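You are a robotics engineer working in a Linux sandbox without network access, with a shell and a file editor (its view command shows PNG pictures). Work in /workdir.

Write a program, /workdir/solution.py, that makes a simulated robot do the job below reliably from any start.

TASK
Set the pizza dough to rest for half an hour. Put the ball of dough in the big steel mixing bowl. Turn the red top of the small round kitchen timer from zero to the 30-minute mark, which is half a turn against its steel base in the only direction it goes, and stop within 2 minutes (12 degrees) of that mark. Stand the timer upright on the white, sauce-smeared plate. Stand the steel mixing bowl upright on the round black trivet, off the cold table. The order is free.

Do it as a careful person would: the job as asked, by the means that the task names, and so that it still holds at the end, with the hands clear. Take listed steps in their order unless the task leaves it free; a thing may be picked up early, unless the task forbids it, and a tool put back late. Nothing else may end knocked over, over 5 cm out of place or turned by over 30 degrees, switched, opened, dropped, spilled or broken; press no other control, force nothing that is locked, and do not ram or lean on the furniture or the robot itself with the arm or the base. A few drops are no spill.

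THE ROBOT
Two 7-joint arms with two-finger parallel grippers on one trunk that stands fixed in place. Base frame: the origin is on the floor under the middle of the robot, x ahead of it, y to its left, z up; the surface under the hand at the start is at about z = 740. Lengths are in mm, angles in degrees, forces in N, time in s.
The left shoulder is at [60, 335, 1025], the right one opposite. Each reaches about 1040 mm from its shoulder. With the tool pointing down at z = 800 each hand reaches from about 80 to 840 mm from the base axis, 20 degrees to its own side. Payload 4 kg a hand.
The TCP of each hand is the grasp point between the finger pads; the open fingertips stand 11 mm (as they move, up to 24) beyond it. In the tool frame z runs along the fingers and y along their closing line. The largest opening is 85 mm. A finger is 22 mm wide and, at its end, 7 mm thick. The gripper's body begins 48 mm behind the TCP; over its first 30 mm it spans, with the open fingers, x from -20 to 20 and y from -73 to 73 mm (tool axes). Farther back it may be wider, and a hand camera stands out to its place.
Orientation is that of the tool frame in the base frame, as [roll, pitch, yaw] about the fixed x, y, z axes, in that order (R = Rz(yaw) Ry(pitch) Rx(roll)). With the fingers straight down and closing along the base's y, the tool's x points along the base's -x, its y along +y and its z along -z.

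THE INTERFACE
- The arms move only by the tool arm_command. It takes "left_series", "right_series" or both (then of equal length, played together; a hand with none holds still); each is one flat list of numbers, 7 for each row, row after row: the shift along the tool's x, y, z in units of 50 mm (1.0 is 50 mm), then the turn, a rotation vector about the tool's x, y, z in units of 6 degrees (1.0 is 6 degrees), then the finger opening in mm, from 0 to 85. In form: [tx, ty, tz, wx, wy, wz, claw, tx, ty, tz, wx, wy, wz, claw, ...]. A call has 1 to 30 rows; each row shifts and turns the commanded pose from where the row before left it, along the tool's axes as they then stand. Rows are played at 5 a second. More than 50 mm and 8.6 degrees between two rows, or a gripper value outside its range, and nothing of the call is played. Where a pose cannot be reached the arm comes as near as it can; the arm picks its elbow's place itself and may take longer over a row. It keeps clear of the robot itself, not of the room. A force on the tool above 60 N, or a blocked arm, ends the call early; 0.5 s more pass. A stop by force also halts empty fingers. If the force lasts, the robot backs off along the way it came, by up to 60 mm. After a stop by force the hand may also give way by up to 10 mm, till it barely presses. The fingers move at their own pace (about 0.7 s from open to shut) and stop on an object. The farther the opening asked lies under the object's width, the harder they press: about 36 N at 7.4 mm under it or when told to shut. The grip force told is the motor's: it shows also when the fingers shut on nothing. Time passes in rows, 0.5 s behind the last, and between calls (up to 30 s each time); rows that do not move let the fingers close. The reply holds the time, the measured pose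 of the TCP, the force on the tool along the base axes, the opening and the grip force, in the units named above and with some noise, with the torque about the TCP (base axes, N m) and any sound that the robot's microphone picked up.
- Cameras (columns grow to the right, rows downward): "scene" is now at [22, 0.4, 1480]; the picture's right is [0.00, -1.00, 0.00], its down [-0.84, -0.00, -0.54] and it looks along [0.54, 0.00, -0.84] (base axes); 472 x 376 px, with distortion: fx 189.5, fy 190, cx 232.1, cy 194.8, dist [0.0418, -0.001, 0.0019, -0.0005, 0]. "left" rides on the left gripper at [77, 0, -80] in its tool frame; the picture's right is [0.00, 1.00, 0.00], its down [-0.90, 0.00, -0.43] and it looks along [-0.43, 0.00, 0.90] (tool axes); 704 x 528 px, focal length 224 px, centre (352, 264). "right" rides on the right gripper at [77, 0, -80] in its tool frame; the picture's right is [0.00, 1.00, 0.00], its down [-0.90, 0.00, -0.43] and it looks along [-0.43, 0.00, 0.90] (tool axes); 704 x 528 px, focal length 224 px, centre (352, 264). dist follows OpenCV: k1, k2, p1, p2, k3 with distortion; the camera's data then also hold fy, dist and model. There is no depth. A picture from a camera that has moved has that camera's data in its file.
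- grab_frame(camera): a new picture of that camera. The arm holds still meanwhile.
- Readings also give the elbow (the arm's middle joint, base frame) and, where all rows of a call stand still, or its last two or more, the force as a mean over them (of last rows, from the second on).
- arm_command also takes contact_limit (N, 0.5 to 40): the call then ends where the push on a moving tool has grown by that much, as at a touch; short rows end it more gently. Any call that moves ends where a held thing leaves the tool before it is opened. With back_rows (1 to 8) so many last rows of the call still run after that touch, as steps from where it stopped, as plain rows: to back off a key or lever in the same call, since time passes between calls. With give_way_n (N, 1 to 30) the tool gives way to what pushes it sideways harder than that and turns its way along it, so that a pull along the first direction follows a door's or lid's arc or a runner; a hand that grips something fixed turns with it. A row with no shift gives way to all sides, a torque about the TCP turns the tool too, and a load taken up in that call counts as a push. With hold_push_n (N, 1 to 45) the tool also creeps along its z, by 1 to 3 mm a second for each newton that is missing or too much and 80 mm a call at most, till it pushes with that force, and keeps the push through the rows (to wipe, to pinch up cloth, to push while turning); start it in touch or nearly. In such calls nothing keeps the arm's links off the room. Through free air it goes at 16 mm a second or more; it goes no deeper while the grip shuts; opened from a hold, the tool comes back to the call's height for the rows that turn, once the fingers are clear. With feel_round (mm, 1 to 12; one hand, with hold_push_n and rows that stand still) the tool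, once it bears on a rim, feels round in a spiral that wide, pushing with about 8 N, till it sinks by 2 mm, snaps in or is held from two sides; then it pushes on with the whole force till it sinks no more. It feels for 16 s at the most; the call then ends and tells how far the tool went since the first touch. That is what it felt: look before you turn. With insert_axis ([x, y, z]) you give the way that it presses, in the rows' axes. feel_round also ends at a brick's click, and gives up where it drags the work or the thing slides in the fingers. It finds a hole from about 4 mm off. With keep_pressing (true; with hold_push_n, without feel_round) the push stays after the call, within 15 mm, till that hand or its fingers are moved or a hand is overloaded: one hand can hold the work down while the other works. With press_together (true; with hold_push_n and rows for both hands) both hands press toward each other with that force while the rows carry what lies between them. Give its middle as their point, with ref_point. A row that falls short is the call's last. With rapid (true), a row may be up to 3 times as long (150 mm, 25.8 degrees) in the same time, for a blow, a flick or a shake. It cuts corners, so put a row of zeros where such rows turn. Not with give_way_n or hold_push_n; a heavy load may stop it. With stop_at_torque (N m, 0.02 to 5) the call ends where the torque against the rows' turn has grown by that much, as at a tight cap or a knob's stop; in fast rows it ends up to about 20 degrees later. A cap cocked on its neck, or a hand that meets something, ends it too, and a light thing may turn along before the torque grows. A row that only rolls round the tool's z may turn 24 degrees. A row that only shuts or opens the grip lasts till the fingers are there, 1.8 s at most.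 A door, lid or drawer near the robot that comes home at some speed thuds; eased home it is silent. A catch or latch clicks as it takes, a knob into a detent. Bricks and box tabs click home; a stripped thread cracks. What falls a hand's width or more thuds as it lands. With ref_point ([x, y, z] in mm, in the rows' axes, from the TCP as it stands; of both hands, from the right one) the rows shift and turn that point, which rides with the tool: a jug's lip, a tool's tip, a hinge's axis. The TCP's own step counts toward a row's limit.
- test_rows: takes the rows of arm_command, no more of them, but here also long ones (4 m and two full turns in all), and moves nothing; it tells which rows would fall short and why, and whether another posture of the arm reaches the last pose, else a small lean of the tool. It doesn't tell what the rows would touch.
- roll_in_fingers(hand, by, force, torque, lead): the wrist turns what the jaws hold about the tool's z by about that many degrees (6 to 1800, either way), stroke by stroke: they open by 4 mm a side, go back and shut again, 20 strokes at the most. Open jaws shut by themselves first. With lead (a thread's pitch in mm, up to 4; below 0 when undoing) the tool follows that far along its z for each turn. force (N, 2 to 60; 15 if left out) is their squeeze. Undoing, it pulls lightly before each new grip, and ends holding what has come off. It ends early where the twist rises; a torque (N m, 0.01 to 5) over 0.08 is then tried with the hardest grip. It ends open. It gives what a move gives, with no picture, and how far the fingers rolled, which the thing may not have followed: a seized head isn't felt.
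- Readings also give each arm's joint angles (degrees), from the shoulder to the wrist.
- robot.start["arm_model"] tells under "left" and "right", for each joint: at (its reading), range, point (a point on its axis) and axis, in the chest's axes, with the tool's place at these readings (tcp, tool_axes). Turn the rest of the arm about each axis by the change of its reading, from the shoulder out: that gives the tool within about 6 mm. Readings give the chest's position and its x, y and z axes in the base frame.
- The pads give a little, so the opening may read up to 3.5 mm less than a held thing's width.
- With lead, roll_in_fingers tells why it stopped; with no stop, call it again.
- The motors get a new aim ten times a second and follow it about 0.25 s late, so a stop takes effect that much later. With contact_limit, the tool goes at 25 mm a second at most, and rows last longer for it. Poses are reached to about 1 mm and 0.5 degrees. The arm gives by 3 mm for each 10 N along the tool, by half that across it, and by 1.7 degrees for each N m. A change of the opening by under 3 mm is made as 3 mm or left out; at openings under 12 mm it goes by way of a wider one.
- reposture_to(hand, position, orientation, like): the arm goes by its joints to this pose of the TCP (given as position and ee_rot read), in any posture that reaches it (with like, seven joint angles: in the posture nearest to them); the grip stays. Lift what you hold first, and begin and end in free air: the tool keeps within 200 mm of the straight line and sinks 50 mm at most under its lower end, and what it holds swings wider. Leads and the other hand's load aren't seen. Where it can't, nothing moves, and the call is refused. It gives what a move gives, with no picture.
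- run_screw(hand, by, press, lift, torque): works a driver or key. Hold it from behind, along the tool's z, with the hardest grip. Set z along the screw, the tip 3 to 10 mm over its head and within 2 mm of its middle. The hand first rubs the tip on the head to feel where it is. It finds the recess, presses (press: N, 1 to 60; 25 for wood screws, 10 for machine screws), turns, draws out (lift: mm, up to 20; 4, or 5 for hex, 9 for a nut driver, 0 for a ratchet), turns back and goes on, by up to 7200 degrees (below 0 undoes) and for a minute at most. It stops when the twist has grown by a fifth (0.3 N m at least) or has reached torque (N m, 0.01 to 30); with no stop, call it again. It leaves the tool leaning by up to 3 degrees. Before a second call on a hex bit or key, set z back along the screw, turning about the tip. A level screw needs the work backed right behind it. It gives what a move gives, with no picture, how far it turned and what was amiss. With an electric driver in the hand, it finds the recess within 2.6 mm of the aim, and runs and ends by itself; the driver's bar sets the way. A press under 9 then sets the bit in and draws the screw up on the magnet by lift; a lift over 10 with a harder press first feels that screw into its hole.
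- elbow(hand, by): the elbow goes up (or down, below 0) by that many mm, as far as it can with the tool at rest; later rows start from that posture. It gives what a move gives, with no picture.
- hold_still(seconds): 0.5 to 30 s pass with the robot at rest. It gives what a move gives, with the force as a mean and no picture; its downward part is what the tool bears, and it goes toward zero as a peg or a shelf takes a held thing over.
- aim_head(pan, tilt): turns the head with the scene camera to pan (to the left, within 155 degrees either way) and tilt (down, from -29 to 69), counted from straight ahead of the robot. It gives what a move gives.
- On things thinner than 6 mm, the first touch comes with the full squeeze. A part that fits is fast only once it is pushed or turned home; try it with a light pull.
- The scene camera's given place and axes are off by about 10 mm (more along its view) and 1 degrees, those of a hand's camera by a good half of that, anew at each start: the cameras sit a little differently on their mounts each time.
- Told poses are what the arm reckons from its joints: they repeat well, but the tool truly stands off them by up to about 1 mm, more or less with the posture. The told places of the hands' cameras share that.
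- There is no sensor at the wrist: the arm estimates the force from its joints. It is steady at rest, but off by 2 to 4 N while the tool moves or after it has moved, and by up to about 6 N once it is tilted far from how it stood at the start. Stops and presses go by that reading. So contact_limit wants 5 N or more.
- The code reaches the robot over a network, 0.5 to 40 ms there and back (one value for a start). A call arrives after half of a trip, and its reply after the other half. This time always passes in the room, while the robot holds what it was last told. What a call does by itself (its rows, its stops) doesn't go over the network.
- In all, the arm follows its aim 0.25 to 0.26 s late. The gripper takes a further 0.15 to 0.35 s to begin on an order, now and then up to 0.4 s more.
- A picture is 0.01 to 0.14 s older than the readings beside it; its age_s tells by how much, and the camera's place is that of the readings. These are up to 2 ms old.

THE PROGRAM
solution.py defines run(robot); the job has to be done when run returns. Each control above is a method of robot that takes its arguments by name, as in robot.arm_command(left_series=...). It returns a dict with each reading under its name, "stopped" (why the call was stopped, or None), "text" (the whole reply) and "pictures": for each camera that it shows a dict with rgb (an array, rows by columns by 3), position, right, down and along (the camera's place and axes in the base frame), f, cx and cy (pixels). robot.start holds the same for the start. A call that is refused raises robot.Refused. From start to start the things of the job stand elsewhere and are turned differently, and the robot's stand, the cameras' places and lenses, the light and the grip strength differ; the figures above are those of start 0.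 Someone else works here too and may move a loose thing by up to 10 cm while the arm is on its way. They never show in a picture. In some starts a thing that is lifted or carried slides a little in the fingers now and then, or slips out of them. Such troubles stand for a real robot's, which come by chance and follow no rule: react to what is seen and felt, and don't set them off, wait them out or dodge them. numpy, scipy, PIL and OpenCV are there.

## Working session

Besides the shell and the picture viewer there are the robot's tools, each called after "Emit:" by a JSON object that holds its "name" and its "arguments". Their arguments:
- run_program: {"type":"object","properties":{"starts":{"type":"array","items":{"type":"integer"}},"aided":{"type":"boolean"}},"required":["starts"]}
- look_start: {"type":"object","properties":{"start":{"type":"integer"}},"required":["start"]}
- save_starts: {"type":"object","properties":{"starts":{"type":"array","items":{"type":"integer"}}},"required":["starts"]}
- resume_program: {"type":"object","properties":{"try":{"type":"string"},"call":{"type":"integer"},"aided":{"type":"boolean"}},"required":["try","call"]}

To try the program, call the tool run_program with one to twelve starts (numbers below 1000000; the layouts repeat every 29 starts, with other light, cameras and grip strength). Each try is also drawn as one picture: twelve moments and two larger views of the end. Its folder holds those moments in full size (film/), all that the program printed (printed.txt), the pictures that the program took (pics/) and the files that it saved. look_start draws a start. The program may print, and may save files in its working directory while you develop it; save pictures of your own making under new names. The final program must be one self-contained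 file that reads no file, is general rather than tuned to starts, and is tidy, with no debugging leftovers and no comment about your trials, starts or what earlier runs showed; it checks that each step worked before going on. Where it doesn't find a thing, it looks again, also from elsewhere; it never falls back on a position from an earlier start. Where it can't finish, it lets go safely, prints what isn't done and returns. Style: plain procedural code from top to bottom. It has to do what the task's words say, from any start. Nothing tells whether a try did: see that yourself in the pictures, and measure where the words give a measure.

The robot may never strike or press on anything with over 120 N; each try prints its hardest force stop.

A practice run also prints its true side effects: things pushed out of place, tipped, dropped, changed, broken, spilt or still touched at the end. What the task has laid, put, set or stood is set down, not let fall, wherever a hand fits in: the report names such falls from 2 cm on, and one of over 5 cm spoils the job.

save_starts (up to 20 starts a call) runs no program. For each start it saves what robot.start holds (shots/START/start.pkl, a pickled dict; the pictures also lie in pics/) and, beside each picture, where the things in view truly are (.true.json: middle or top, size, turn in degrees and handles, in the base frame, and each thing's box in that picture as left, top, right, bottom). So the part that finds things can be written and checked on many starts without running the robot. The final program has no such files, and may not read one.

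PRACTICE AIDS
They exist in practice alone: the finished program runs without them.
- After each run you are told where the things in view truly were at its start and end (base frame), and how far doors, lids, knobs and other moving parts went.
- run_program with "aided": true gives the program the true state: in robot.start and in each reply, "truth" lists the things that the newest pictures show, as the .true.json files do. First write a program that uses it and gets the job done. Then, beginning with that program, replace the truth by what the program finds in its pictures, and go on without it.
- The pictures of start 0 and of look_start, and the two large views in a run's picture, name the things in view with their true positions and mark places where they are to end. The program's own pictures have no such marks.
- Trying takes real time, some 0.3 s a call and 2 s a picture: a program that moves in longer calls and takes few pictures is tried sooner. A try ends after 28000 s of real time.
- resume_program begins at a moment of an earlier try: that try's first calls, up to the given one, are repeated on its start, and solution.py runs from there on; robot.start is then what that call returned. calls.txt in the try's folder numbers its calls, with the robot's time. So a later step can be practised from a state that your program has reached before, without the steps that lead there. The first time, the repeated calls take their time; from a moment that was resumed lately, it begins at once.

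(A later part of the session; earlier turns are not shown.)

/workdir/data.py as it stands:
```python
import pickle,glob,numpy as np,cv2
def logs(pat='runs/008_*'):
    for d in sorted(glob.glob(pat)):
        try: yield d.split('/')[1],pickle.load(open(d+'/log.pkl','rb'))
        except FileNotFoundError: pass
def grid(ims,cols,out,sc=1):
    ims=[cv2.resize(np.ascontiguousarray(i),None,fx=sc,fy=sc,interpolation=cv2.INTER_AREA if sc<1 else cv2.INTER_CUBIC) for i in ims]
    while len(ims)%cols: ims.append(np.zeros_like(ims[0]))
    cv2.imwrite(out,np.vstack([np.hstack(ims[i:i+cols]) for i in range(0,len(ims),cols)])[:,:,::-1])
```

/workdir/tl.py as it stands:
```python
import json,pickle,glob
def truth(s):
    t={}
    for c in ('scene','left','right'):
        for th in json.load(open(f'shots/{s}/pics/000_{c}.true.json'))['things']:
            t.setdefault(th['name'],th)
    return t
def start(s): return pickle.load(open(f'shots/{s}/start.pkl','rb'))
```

View /workdir/pics/a.png

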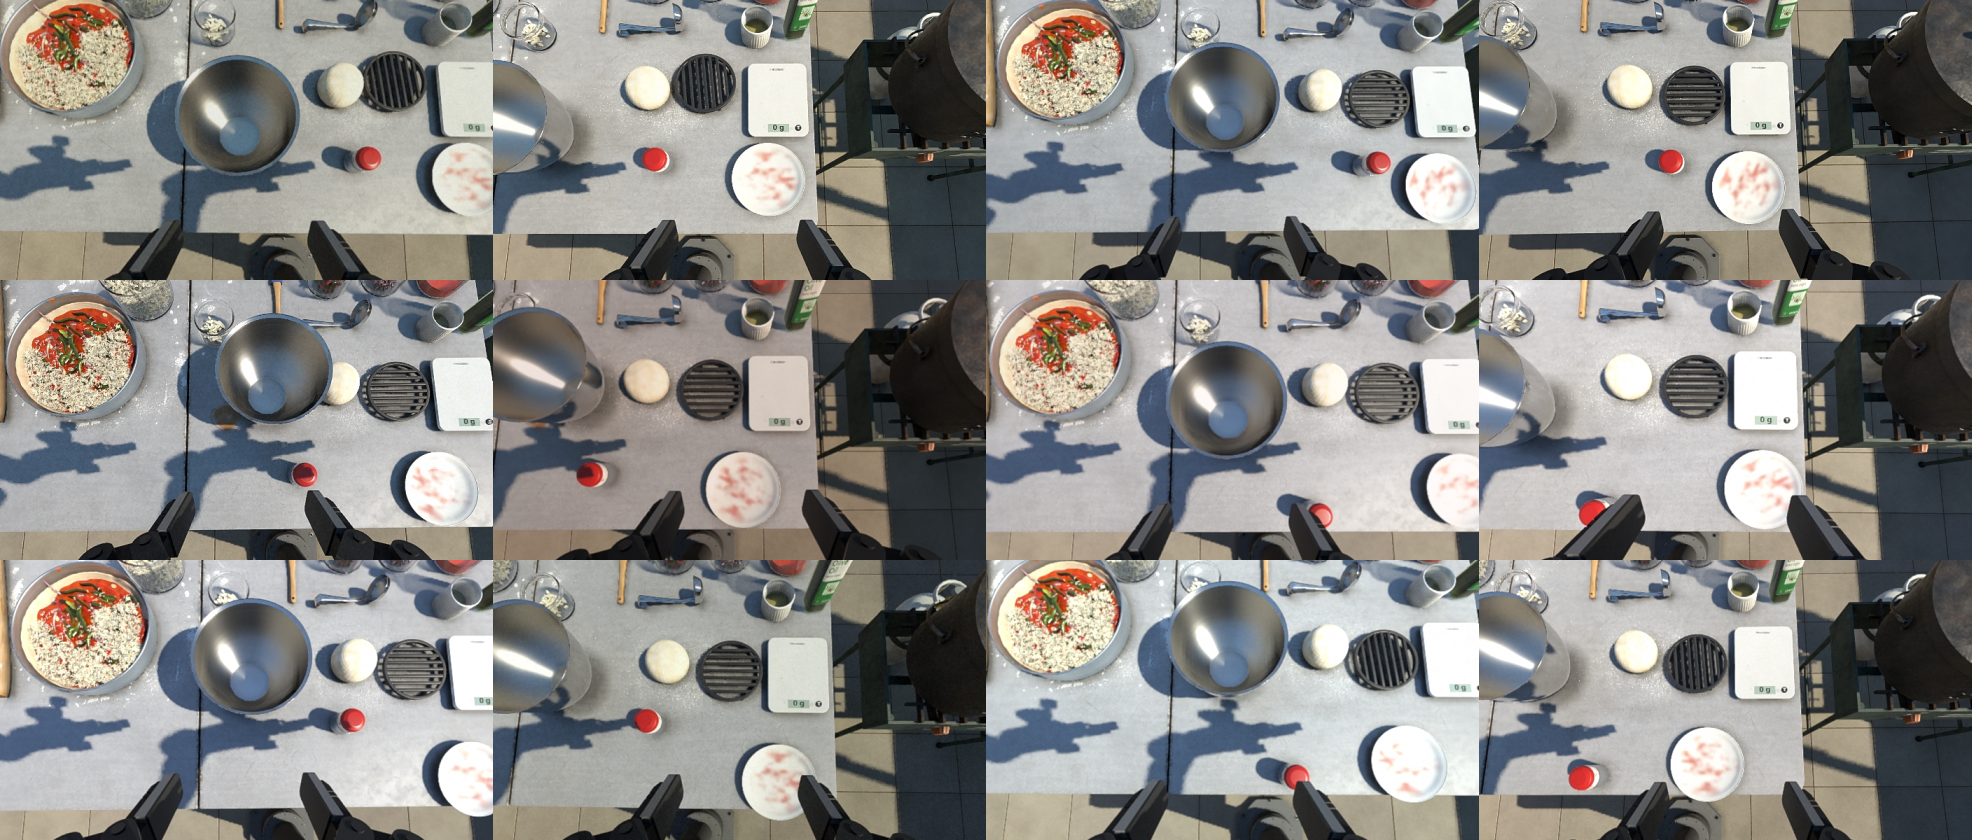

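View /workdir/pics/b.png

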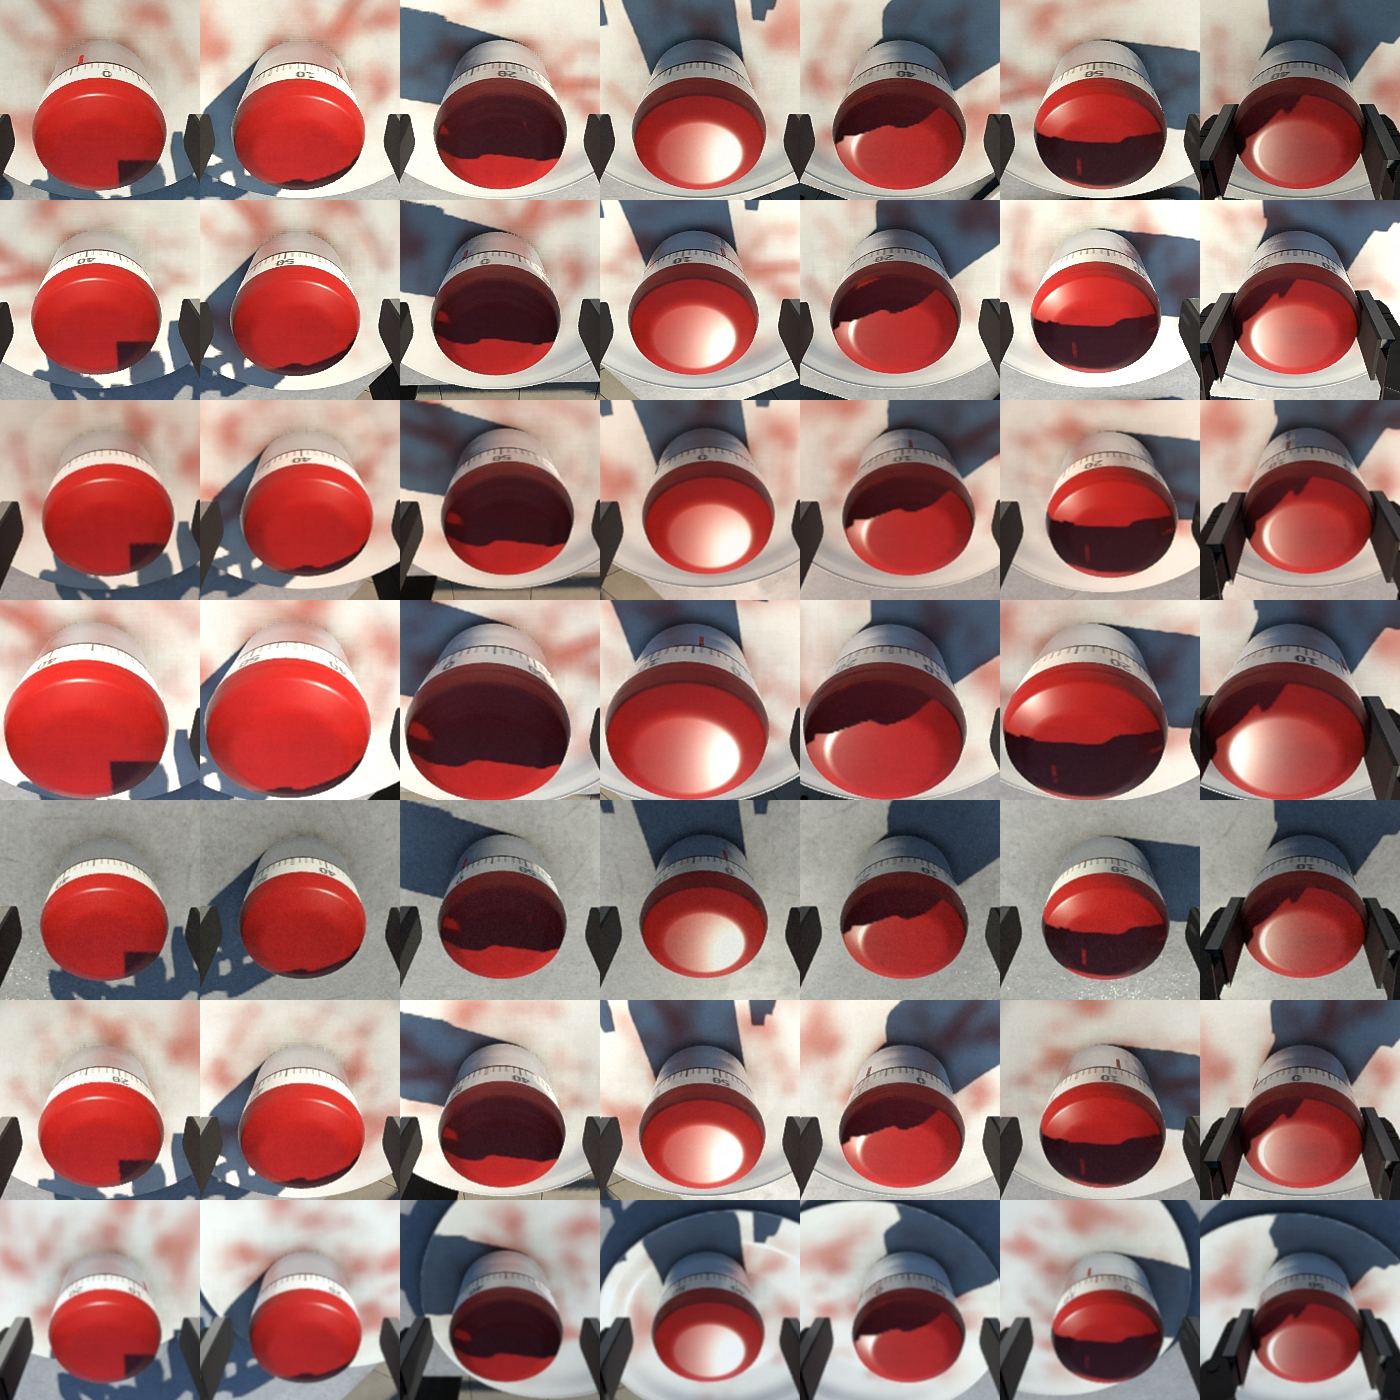

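```bash
cd /workdir; cat > cal.py <<'E'
from data import *
from scipy.spatial.transform import Rotation as Rot
from scipy.optimize import least_squares
import itertools,time
np.set_printoptions(precision=1, suppress=True, linewidth=160)
def axes(p): return np.column_stack([p['right'],p['down'],p['along']])
def clear_mask():
    m=np.full((528,704),255,np.uint8)
    cv2.fillPoly(m,[np.array([[235,290],[470,290],[560,385],[620,390],[704,470],[704,528],[0,528],[0,470],[85,390],[145,385]])],0)
    return m
def calib(pics,verbose=False):
    sift=cv2.SIFT_create(1500,contrastThreshold=0.02)
    F=[sift.detectAndCompute(cv2.cvtColor(p['rgb'],cv2.COLOR_RGB2GRAY),clear_mask()) for p in pics]
    pairs=[]
    for i,j in itertools.combinations(range(len(pics)),2):
        ms=[a for a,b in cv2.BFMatcher().knnMatch(F[i][1],F[j][1],k=2) if a.distance<0.75*b.distance]
        if len(ms)<5: continue
        def rays(k,idx):
            uv=np.array([F[k][0][n].pt for n in idx])+OFF; p=pics[k]
            d=np.c_[(uv-[p['cx'],p['cy']])/p['f'],np.ones(len(uv))]; return d/np.linalg.norm(d,axis=1,keepdims=True)
        pairs.append((i,j,rays(i,[m.queryIdx for m in ms]),rays(j,[m.trainIdx for m in ms])))
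    def res(x):
        Q=Rot.from_rotvec(np.radians(x[3:])).as_matrix(); out=[]
        cams=[(p['position']+axes(p)@x[:3],axes(p)@Q) for p in pics]
        for i,j,a,b in pairs:
            t=cams[j][0]-cams[i][0]; a=a@cams[i][1].T; b=b@cams[j][1].T
            na,nb=np.cross(t,a),np.cross(t,b)
            out.append(224*np.sum(na*b,1)/np.sqrt((na**2).sum(1)+(nb**2).sum(1)))
        return np.concatenate(out)
    x=np.zeros(6)
    for sc in (6,2,0.5):
        def f(x):
            r=res(x); return np.r_[np.sign(r)*np.sqrt(np.log1p((r/sc)**2)),x/[5,5,8,.6,.6,.6]]
        o=least_squares(f,x); x=o.x
    r=res(x)
    if verbose: print(x.round(2),'n',[len(p[2]) for p in pairs][:6],(abs(r)<1).sum(),'sd',np.sqrt(np.diag(np.linalg.inv(o.jac.T@o.jac))))
    return x
OFF=0.25
def fix(p,x):
    A=axes(p); B=A@Rot.from_rotvec(np.radians(x[3:])).as_matrix()
    return {**p,'position':p['position']+A@x[:3],'right':B[:,0],'down':B[:,1],'along':B[:,2]}
if __name__=='__main__':
    out={}
    for n,L in logs():
        for c in ('left','right'):
            print(n,c); t=time.time()
            calib([e['pic'] for e in L if e['cam']==c and e['tag'] in ('start','mid','survey')],True)
            out[n,c]=calib([e['pic'] for e in L if e['cam']==c and e['tag'] in ('start','mid','survey','bowl','dough','trivet','plate','timer')],True)
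    pickle.dump(out,open('cal.pkl','wb'))
E
python3 cal.py
```

```text
008_start1 left
[ 0.8 -3.7  5.6 -0.2 -0.1 -0.5] n [46, 49, 33] 22 sd [0.9 0.5 2.8 0.1 0.1 0.3]
[ 18.6   3.4 -11.9   0.   -1.   -0. ] n [46, 49, 17, 31, 33, 33] 169 sd [1.  0.7 3.8 0.1 0.  0.1]
008_start1 right
[ 5.2  2.   7.2  0.9 -0.1 -0.1] n [42, 53, 91] 87 sd [0.8 0.4 2.4 0.1 0.1 0.3]
[ 2.  -1.5  5.1  0.3  0.1 -0. ] n [42, 53, 26, 46, 17, 21] 629 sd [0.4 0.4 0.6 0.  0.  0. ]
008_start12 left
[-0.1  1.7 -1.3 -0.7  0.7 -0.9] n [49, 61, 290] 310 sd [0.8 4.5 7.5 0.2 0.1 0.2]
[ 1.6  4.3 -1.1 -0.4  0.4 -0.2] n [49, 61, 48, 43, 290, 75] 575 sd [0.4 1.9 4.4 0.1 0.  0.1]
008_start12 right
[-1.4  9.2 -3.6  0.2 -0.4  0.1] n [45, 27, 245] 239 sd [1.5 0.9 5.4 0.1 0.2 0.5]
[-3.   9.5 -8.8  0.1 -0.6 -0.7] n [45, 27, 42, 43, 30, 36] 1021 sd [0.7 0.5 2.6 0.  0.1 0.1]
008_start16 left
[-5.6  2.9 -9.4  0.4  0.7 -0.5] n [47, 33, 32] 32 sd [0.8 0.4 3.5 0.1 0.1 0.4]
[-7.8 -5.2 -5.   0.1  0.6  0. ] n [47, 33, 25, 21, 32, 23] 226 sd [0.8 0.8 1.8 0.  0.  0.1]
008_start16 right
[-0.5  4.1  0.3 -0.1  0.9  0.3] n [58, 77, 110] 160 sd [0.3 0.2 0.9 0.1 0.  0.2]
[2.4 4.6 2.1 0.2 0.7 0.8] n [58, 77, 27, 72, 11, 23] 638 sd [0.2 0.3 0.5 0.  0.  0. ]
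008_start24 left
[  8.    9.8 -12.7   0.4  -0.5  -1.2] n [25, 43, 38] 36 sd [1.2 0.7 4.1 0.1 0.1 0.4]
[ 7.5  7.9 -6.8  0.3 -0.7  1.4] n [25, 43, 25, 21, 38, 31] 215 sd [0.7 0.5 2.6 0.  0.1 0.1]
008_start24 right
[-6.1  5.3 -3.2 -0.3  0.4  0.2] n [71, 53, 116] 133 sd [0.7 0.5 2.7 0.1 0.1 0.3]
[-2.4  5.1  4.5 -0.   0.2  0.5] n [71, 53, 23, 63, 30, 24] 477 sd [0.4 0.3 0.6 0.  0.  0. ]
008_start27 left
[ 0.5  2.4  3.   0.4 -0.3 -0.2] n [19, 38, 52] 19 sd [1.  0.6 3.1 0.1 0.1 0.4]
[-0.5 -1.5  7.8  0.1 -0.3 -0. ] n [19, 38, 28, 26, 52, 37] 209 sd [0.7 0.5 2.2 0.  0.  0.1]
008_start27 right
[-1.4  4.   9.5 -0.9  0.2 -0.8] n [30, 24, 80] 49 sd [1.4 1.4 4.2 0.1 0.1 0.3]
[ 1.8 11.2 22.6  0.8  0.2 -0.1] n [30, 24, 28, 37, 13, 25] 355 sd [0.4 0.2 1.1 0.  0.  0. ]
008_start5 left
[ 5.4 -3.7  6.  -0.7  0.3  0.1] n [26, 27, 29] 15 sd [2.3 2.3 5.6 0.1 0.1 0.6]
[19.7 12.  -8.3  0.1 -0.7  0.8] n [26, 27, 21, 28, 29, 54] 176 sd [0.9 0.7 3.4 0.  0.1 0.1]
008_start5 right
[-2.2  4.5  0.5 -0.2 -0.1 -0.2] n [42, 47, 108] 70 sd [0.8 0.4 2.3 0.1 0.1 0.4]
[ 0.4  0.2  3.  -0.5 -0.2 -0.5] n [42, 47, 25, 62, 22, 18] 381 sd [0.4 0.3 0.8 0.  0.  0. ]
008_start7 left
[14.8  0.4  2.6 -0.1 -1.1  0. ] n [30, 39, 43] 23 sd [0.9 0.7 3.1 0.1 0.1 0.5]
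[16.8  3.2 -4.3  0.5 -1.  -0.1] n [30, 39, 21, 14, 43, 32] 139 sd [0.9 0.7 3.3 0.1 0.1 0.1]
008_start7 right
[ 2.4 -9.1  1.  -0.  -0.7 -0. ] n [50, 59, 81] 91 sd [1.1 0.6 3.2 0.1 0.1 0.3]
[ 1.4 -4.8  0.   0.4 -0.7  0.4] n [50, 59, 21, 57, 22, 21] 318 sd [0.3 0.5 0.7 0.1 0.  0. ]
008_start9 left
[ 0.8 -3.7  3.9  0.3  0.6  0.3] n [41, 48, 40] 32 sd [0.8 0.5 2.4 0.1 0.1 0.3]
[ 0.2 -3.3  1.7  0.2  0.6  0.9] n [41, 48, 27, 30, 40, 31] 177 sd [0.7 0.4 2.1 0.  0.  0.1]
008_start9 right
[ -3.   -0.8 -16.3   1.   -0.1  -0.2] n [91, 61, 81] 122 sd [0.9 0.4 1.  0.2 0.1 0.4]
[ -1.9  -7.5 -15.3   0.2  -0.3  -0.1] n [91, 61, 28, 66, 31, 27] 499 sd [0.2 0.3 0.6 0.  0.  0.1]
```

```bash
cd /workdir; python3 -c "
from data import *
L=dict(logs())['008_start1']
e=[e for e in L if e['tag']=='scan'][0]
p=e['pic']; P,R=e['pose']
print(R.T@(p['position']-P), R.T@p['right'],R.T@p['down'],R.T@p['along'])
im=(255*(p['rgb'][290:]/255.)**0.6).astype(np.uint8)
im=cv2.resize(im,None,fx=2.5,fy=2.5,interpolation=cv2.INTER_CUBIC)
for x in range(0,704,50): cv2.putText(im,str(x),(int(x*2.5),12),0,0.45,(0,0,255),1); cv2.line(im,(int(x*2.5),0),(int(x*2.5),20),(0,0,255))
for y in range(300,528,25): cv2.putText(im,str(y),(0,int((y-290)*2.5)),0,0.45,(0,0,255),1)
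cv2.imwrite('pics/a.png',im[:,:,::-1])
"
```

```text
[ 77.31928777   0.7123531  -79.92947073] [-2.33294378e-03  9.99968135e-01 -5.62885662e-04] [-0.90296682 -0.00240799 -0.42955942] [-4.29559879e-01 -4.71234588e-04  9.03006611e-01]
```

View /workdir/pics/a.png

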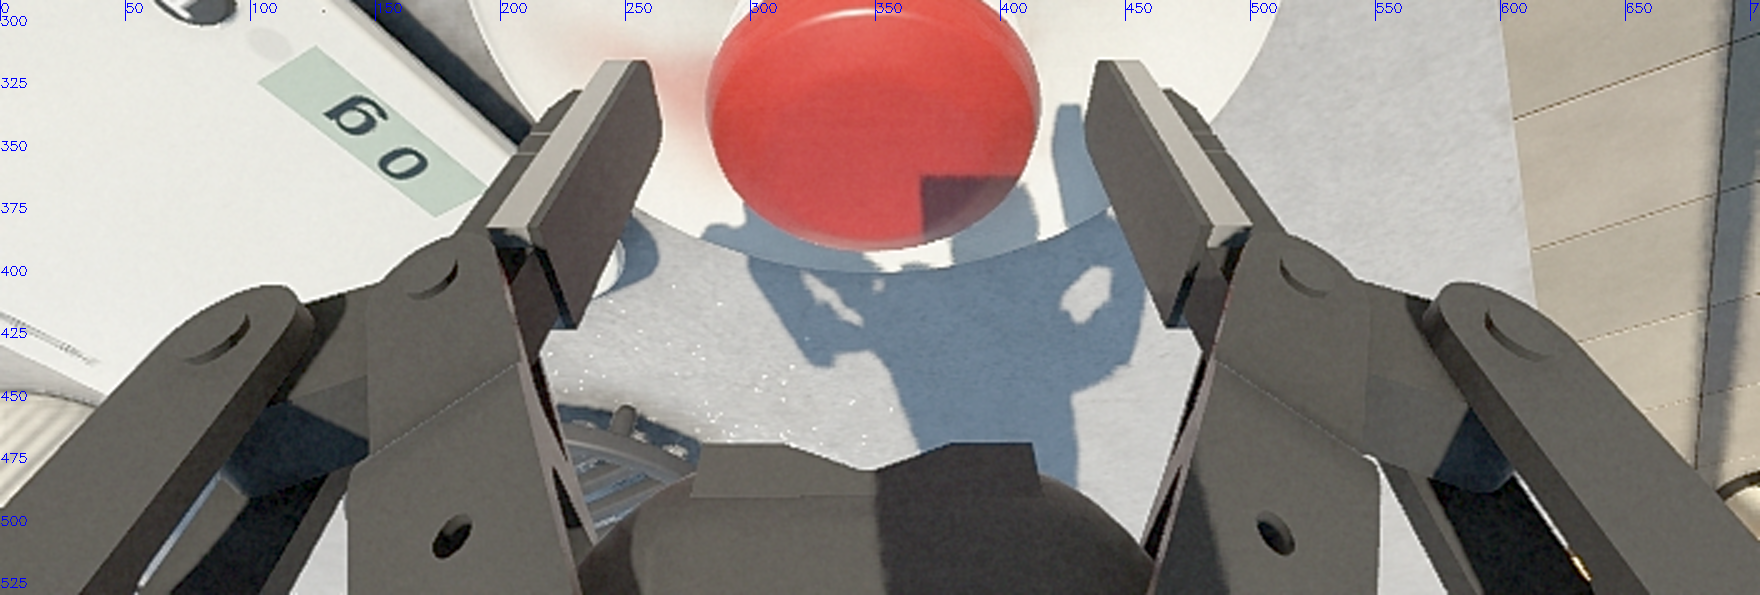

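```bash
cd /workdir; cat > cal2.py <<'E'
from data import *
from tl import *
from scipy.spatial.transform import Rotation as Rot
from scipy.optimize import least_squares
from scipy.ndimage import map_coordinates
import time
np.set_printoptions(precision=1, suppress=True, linewidth=160)
CAM_AT=np.array([77.,0,-80]); s_,c_=0.4292,0.9032
CAM_AXES=np.array([[0,-c_,-s_],[1,0,0],[0,-s_,c_]])
def back(u,v,x=None,z=None,m=(3,-1.5,6)):
    o=CAM_AT+CAM_AXES@m; d=CAM_AXES@[(u-352)/224.4,(v-264)/224.4,1]
    return o+d*((x-o[0])/d[0] if x is not None else (z-o[2])/d[2])
# dark side lies to the right of travel as seen in the picture
SEG=np.array([[back(441,314.3,x=10),back(453,314.3,x=10)],[back(456.5,316,x=11),back(464,325,x=11)],
 [back(434,338,z=11),back(438,319,z=11)],[back(465,417,x=-11),back(436,350,x=-11)],
 [back(383,467.3,z=-48),back(410,467.3,z=-48)],[back(354,477,z=-48),back(378,468,z=-48)],[back(610,419,x=13.5),back(690,504,x=13.5)],
 [back(520,385.5,x=19.5),back(538,399,x=19.5)]])
def pts(SEG):
    both=np.concatenate([SEG,SEG[:,::-1]*[1,-1,1]])
    t=np.linspace(0,1,4)[None,:,None]
    return (both[:,:1]*(1-t)+both[:,1:]*t)
def proj(P,m):
    q=(P-CAM_AT)@CAM_AXES-m[...,:3]
    if m.shape[-1]==6: q=q@Rot.from_rotvec(np.radians(m[3:])).as_matrix()
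    return q[...,:2]/q[...,2:]*224.4+[351.5,263.5]
def normals(uv):
    d=uv[:,-1]-uv[:,0]; d/=np.linalg.norm(d,axis=1,keepdims=True)
    return np.repeat(np.c_[d[:,1],-d[:,0]],4,0)
def samp(im,uv): return map_coordinates(im,[uv[...,1],uv[...,0]],order=1,mode='nearest')
def calib(rgbs,SEG):
    im=cv2.GaussianBlur(np.log(np.mean(rgbs,axis=(0,3))+15),(0,0),0.8)
    P=pts(SEG); n=normals(proj(P,np.zeros(3))); F=P.reshape(-1,3)
    g=np.stack(np.meshgrid(np.arange(-20,20.1,1.25),np.arange(-20,20.1,1.25),np.arange(-30,30.1,2)),-1).reshape(-1,1,3)
    uv=proj(F,g)
    sc=np.clip(samp(im,uv+3*n)-samp(im,uv-3*n),-.4,.4).mean(1)
    m=np.r_[g[sc.argmax(),0],0,0,0]
    for reach in (5,3,2):
        uv=proj(F,m); n=normals(proj(P,m)); o=np.arange(-reach,reach+.01,.1)
        line=uv[:,None]+o[None,:,None]*n[:,None]
        d=np.exp(samp(im,line+n[:,None]))-np.exp(samp(im,line-n[:,None]))
        seen=uv+n*o[d.argmax(1)][:,None]; w=np.clip(d.max(1)/20,0,1)
        r=least_squares(lambda m:np.r_[w*((proj(F,m)-seen)*n).sum(1),m[3:]*0.7],m,loss='soft_l1',f_scale=0.4); m=r.x
    return m,sc.max(),np.median(abs(r.fun)),seen,w
if __name__=='__main__':
    sets=[]
    for n,L in logs():
        for c in ('left','right'): sets.append(((n,c),[e['pic']['rgb'] for e in L if e['cam']==c and e['tag'] in ('start','mid','survey','bowl','dough','trivet','plate','timer','scan')]))
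    for s in range(40):
        d=start(s)
        for c in ('left','right'): sets.append(((s,c),[d['pictures'][c]['rgb']]))
    for it in range(2):
        res=[calib(r,SEG) for _,r in sets]
        print('score',np.percentile([r[1] for r in res],[0,10,50]).round(2).tolist(),'res',np.percentile([r[2] for r in res],[50,90,100]).round(2).tolist())
        good=[r for r in res if r[1]>0.2]; M=np.array([r[0] for r in good]); print(len(good),M.mean(0),M.std(0))
        S0=SEG.copy(); ns=SEG.size
        def f(x):
            sg=x[:ns].reshape(SEG.shape); ms=x[ns:].reshape(-1,6); P=pts(sg); out=[]
            for m,r in zip(ms,good):
                uv=proj(P,m); n=normals(uv); d=uv.reshape(-1,2)-r[3]
                out+= [r[4]*(d*n).sum(1), 0.02*(d*n[:,::-1]*[1,-1]).sum(1), m/[5,5,8,.6,.6,.6]*0.3]
            out.append((sg-S0).ravel()*0.05); out.append((sg[2:4,:,1].ravel()-42.5)*10); out.append((sg[3,:,0].mean()+sg[1,:,0].mean())*np.ones(1))
            return np.concatenate(out)
        o=least_squares(f,np.r_[SEG.ravel(),M.ravel()],loss='soft_l1',f_scale=0.4,max_nfev=8)
        SEG=o.x[:ns].reshape(SEG.shape); print(SEG.reshape(-1,6))
    res={k:calib(r,SEG) for k,r in sets}
    for k in list(res)[:16]: print(k,res[k][0],res[int(k[0][9:]),k[1]][0],round(res[k][1],2),round(res[k][2],2))
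    pickle.dump((SEG,{k:v[0] for k,v in res.items()}),open('cal2.pkl','wb'))
E
time python3 cal2.py
```

```text
score [0.15, 0.26, 0.29] res [0.57, 0.92, 1.34]
95 [ 0.3 -3.2 -0.1 -1.4 -0.2  0. ] [3.7 3.2 7.8 1.2 0.9 0.5]
[[ 10.   44.3  10.3  10.1  49.9  10.2]
 [ 11.4  49.8   7.5  11.1  50.7   1.5]
 [ -5.3  43.1  10.8   6.6  43.1  11. ]
 [-10.9  44.  -23.3 -10.6  43.7   8.6]
 [ 12.3  10.  -48.   12.3  16.1 -47.9]
 [ 10.6   2.6 -48.7  12.5   9.  -48. ]
 [ 13.7  71.7 -37.9  13.7  70.8 -53.9]
 [ 19.1  49.4 -32.5  19.4  51.5 -36.2]]
score [0.16, 0.28, 0.32] res [0.51, 0.95, 1.27]
95 [ 0.4 -2.6  0.1 -1.  -0.2  0.1] [3.3 3.2 7.6 0.9 0.5 0.4]
[[ 10.3  44.3  10.3  10.3  49.9  10.2]
 [ 11.4  49.5   7.4  10.9  50.6   1.5]
 [ -5.3  42.6  10.8   6.6  42.6  11.1]
 [-10.8  43.4 -23.4 -10.5  43.    8.6]
 [ 11.9  10.  -47.9  11.9  16.1 -47.8]
 [ 11.5   2.4 -49.1  12.2   9.  -47.9]
 [ 14.1  72.3 -37.8  14.1  71.3 -53.9]
 [ 18.9  49.5 -32.4  19.2  51.6 -36.2]]
('008_start1', 'left') [ 0.9 -2.2 10.3 -0.5 -0.1 -0.1] [ 2.4 -1.8  9.9 -0.4 -0.7  0.2] 0.35 0.35
('008_start1', 'right') [ 1.  -2.4  5.  -0.2  0.2  0.1] [ 1.4 -2.8  5.  -0.5  0.   0.2] 0.36 0.59
('008_start12', 'left') [ 3.  -6.2  7.6 -0.7  0.3 -0.2] [ 2.9 -6.4  7.7 -0.8  0.4 -0.1] 0.37 0.46
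('008_start12', 'right') [ 2.4 -1.4 -2.1 -0.5 -0.6 -0.4] [ 3.5 -1.1 -1.9 -0.4 -1.1 -0.3] 0.34 0.4
('008_start16', 'left') [ -0.4  -4.3 -13.1  -0.4   0.2   0.2] [ -0.9  -4.  -13.2  -0.2   0.3   0. ] 0.37 0.44
('008_start16', 'right') [ 2.3  3.4  2.4 -0.3  0.6  0.9] [ 7.9  5.2  1.7  0.6 -1.9  1.5] 0.34 0.54
('008_start24', 'left') [-1.7  1.7 -4.1 -0.2 -0.2  0.8] [-2.4  1.  -3.9 -0.7  0.   0.7] 0.34 0.5
('008_start24', 'right') [-3.   2.9  4.6 -0.7  0.2  0.5] [-2.8  2.   4.4 -1.2  0.2  0.6] 0.37 0.38
('008_start27', 'left') [ 1.7 -6.   1.8 -0.4 -0.3 -0. ] [ 2.1 -5.5  1.8 -0.1 -0.5 -0.1] 0.34 0.31
('008_start27', 'right') [ 4.7  2.1 24.1 -1.9  0.4 -0.4] [-6.9 -5.  -1.1 -2.7  0.6 -0.8] 0.23 0.12
('008_start5', 'left') [ 3.2  0.8  3.8 -0.9  0.4  0.3] [ 3.4 -0.4  3.9 -1.7  0.3  0.6] 0.35 0.39
('008_start5', 'right') [-0.8 -1.3  1.6 -1.  -0.1 -0.4] [-0.6 -1.6  1.6 -1.2 -0.2 -0.3] 0.36 0.38
('008_start7', 'left') [ 1.4 -1.8 10.7 -0.4 -0.1 -0.2] [ 3.5 -0.6  9.9  0.3 -1.   0.1] 0.33 0.27
('008_start7', 'right') [ 1.4 -4.4 -0.7  0.1 -0.6  0.3] [ 1.5 -4.6 -0.7  0.  -0.7  0.4] 0.36 0.56
('008_start9', 'left') [-0.5 -3.5  1.1 -0.1  0.6  0.7] [-0.5 -3.7  1.2 -0.3  0.6  0.8] 0.33 0.5
('008_start9', 'right') [ -1.5  -7.6 -13.3   0.2  -0.4  -0. ] [ -1.1  -7.9 -13.2   0.   -0.5   0.1] 0.38 0.27
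real	1m46.021s
user	1m41.063s
sys	0m9.102s
```

```bash
cd /workdir; cat > cal3.py <<'E'
from cal2 import *
import cal
SEG,M0=pickle.load(open('cal2.pkl','rb'))
sets=[];pri={}
for n,L in logs():
    for c in ('left','right'):
        P=[e['pic'] for e in L if e['cam']==c and e['tag'] in ('start','mid','survey','bowl','dough','trivet','plate','timer','scan')]
        sets.append(((n,c),[p['rgb'] for p in P]))
C=pickle.load(open('cal.pkl','rb'))
pri={k:v for k,v in C.items() if k[1]=='right' and '12' not in k[0]}
for it in range(3):
    res=[calib(r,SEG) for _,r in sets]; M=np.array([r[0] for r in res]); S0=SEG.copy(); ns=SEG.size
    def f(x,show=False):
        sg=x[:ns].reshape(SEG.shape); ms=x[ns:].reshape(-1,6); P=pts(sg); out=[];E=[]
        for m,r,(k,_) in zip(ms,res,sets):
            uv=proj(P,m); n=normals(uv); d=uv.reshape(-1,2)-r[3]
            out+= [r[4]*(d*n).sum(1), 0.02*(d*n[:,::-1]*[1,-1]).sum(1), m/[5,5,8,.6,.6,.6]*0.3]; E.append((d*n).sum(1))
            if k in pri: out.append((m-pri[k])/[.6,.6,1,.1,.1,.1]*0.5)
        out.append((sg-S0).ravel()*0.02); out.append((sg[2:4,:,1].ravel()-42.6)*3)
        if show: print(np.median(E,0).reshape(-1,4).T.round(1)); print(np.median(np.abs(E),0).reshape(-1,4).T.round(1))
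        return np.concatenate(out)
    o=least_squares(f,np.r_[SEG.ravel(),M.ravel()],loss='soft_l1',f_scale=0.5,max_nfev=40,x_scale='jac')
    SEG=o.x[:ns].reshape(SEG.shape)
print(SEG.reshape(-1,6)); f(o.x,True)
res={k:calib(r[:3],SEG) for k,r in sets}
for k in res: print(k,res[k][0],pri.get(k),round(res[k][1],2),round(res[k][2],2))
pickle.dump((SEG,{k:v[0] for k,v in res.items()}),open('cal3.pkl','wb'))
E
time python3 cal3.py
```

```text
[[ 11.4  43.4   8.5  11.6  48.7   8.1]
 [ 12.8  48.    4.9  10.4  50.9   1.7]
 [ -6.1  42.6  11.5   5.9  42.6  11.6]
 [-10.4  42.6 -24.  -10.1  42.6   8. ]
 [ 10.7  10.  -47.8  10.9  16.1 -47.9]
 [ 10.8   2.4 -49.2  10.9   9.  -47.8]
 [ 11.6  74.8 -36.8  13.3  71.6 -53.8]
 [ 12.2  54.5 -28.4  11.7  57.  -32.4]]
[[ 0.  -0.5  0.   0.   0.   0.3  0.6  0.4  0.  -0.7 -0.   0.1 -1.3  0.5  0.5  0.4]
 [ 0.   0.2 -0.  -0.   0.  -0.2 -0.7 -0.6 -0.   1.  -0.1 -0.1 -0.1 -0.5 -0.1 -0.5]
 [-0.1  0.9  0.1 -0.1 -0.1 -0.6 -0.2 -0.5  0.1  0.3  0.   0.  -0.1 -0.2 -0.8 -0.5]
 [ 0.  -0.6 -0.   0.1 -0.2  0.4  0.3  0.4  0.  -0.3 -0.1  0.   0.   0.3  0.5  0.6]]
[[0.1 0.5 0.2 0.2 0.2 0.3 0.6 0.4 0.2 0.7 0.1 0.1 2.  0.5 0.7 0.4]
 [0.1 0.2 0.2 0.1 0.2 0.2 0.7 0.6 0.2 1.  0.2 0.2 0.1 0.5 0.3 0.5]
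 [0.1 0.9 0.3 0.2 0.1 0.7 0.2 0.5 0.3 0.3 0.1 0.2 0.1 0.2 0.9 0.5]
 [0.1 0.6 0.1 0.3 2.  0.4 0.5 0.4 0.2 0.3 0.2 0.1 0.1 0.3 0.6 0.6]]
('008_start1', 'left') [ 0.7 -0.5 10.1  0.3 -0.1 -0.2] None 0.35 0.24
('008_start1', 'right') [ 0.9 -1.4  5.   0.1  0.2 -0. ] [ 2.  -1.5  5.1  0.3  0.1 -0. ] 0.32 0.28
('008_start12', 'left') [ 3.3 -5.4  7.6 -0.5  0.2 -0.2] None 0.33 0.26
('008_start12', 'right') [ 2.5 -0.1 -2.2  0.  -0.7 -0.4] None 0.36 0.22
('008_start16', 'left') [ -0.3  -3.1 -13.3   0.    0.2   0.3] None 0.36 0.14
('008_start16', 'right') [1.8 4.7 2.2 0.3 0.8 0.9] [2.4 4.6 2.1 0.2 0.7 0.8] 0.32 0.28
('008_start24', 'left') [-2.1  2.9 -4.1  0.2 -0.1  0.7] None 0.37 0.21
('008_start24', 'right') [-2.9  4.5  4.5  0.1  0.2  0.5] [-2.4  5.1  4.5 -0.   0.2  0.5] 0.36 0.21
('008_start27', 'left') [ 2.2 -5.1  1.7 -0.1 -0.6  0. ] None 0.32 0.22
('008_start27', 'right') [ 6.2  5.8 23.4  0.5 -0.3 -0.2] [ 1.8 11.2 22.6  0.9  0.2 -0.1] 0.23 0.09
('008_start5', 'left') [ 3.   2.3  3.7 -0.2  0.4  0.2] None 0.37 0.27
('008_start5', 'right') [-0.6  0.8  0.3 -0.1 -0.3 -0.4] [ 0.4  0.2  3.  -0.5 -0.2 -0.5] 0.35 0.45
('008_start7', 'left') [ 1.4  0.2 10.5  0.7 -0.1 -0.3] None 0.33 0.23
('008_start7', 'right') [ 1.1 -3.3 -0.8  0.5 -0.5  0.2] [ 1.4 -4.8  0.   0.4 -0.7  0.4] 0.37 0.27
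('008_start9', 'left') [-0.7 -2.5  1.   0.2  0.7  0.7] None 0.34 0.31
('008_start9', 'right') [ -1.7  -6.9 -13.4   0.3  -0.3  -0. ] [ -1.9  -7.5 -15.3   0.2  -0.3  -0.1] 0.38 0.3
real	0m25.455s
user	0m26.035s
sys	0m2.102s
```

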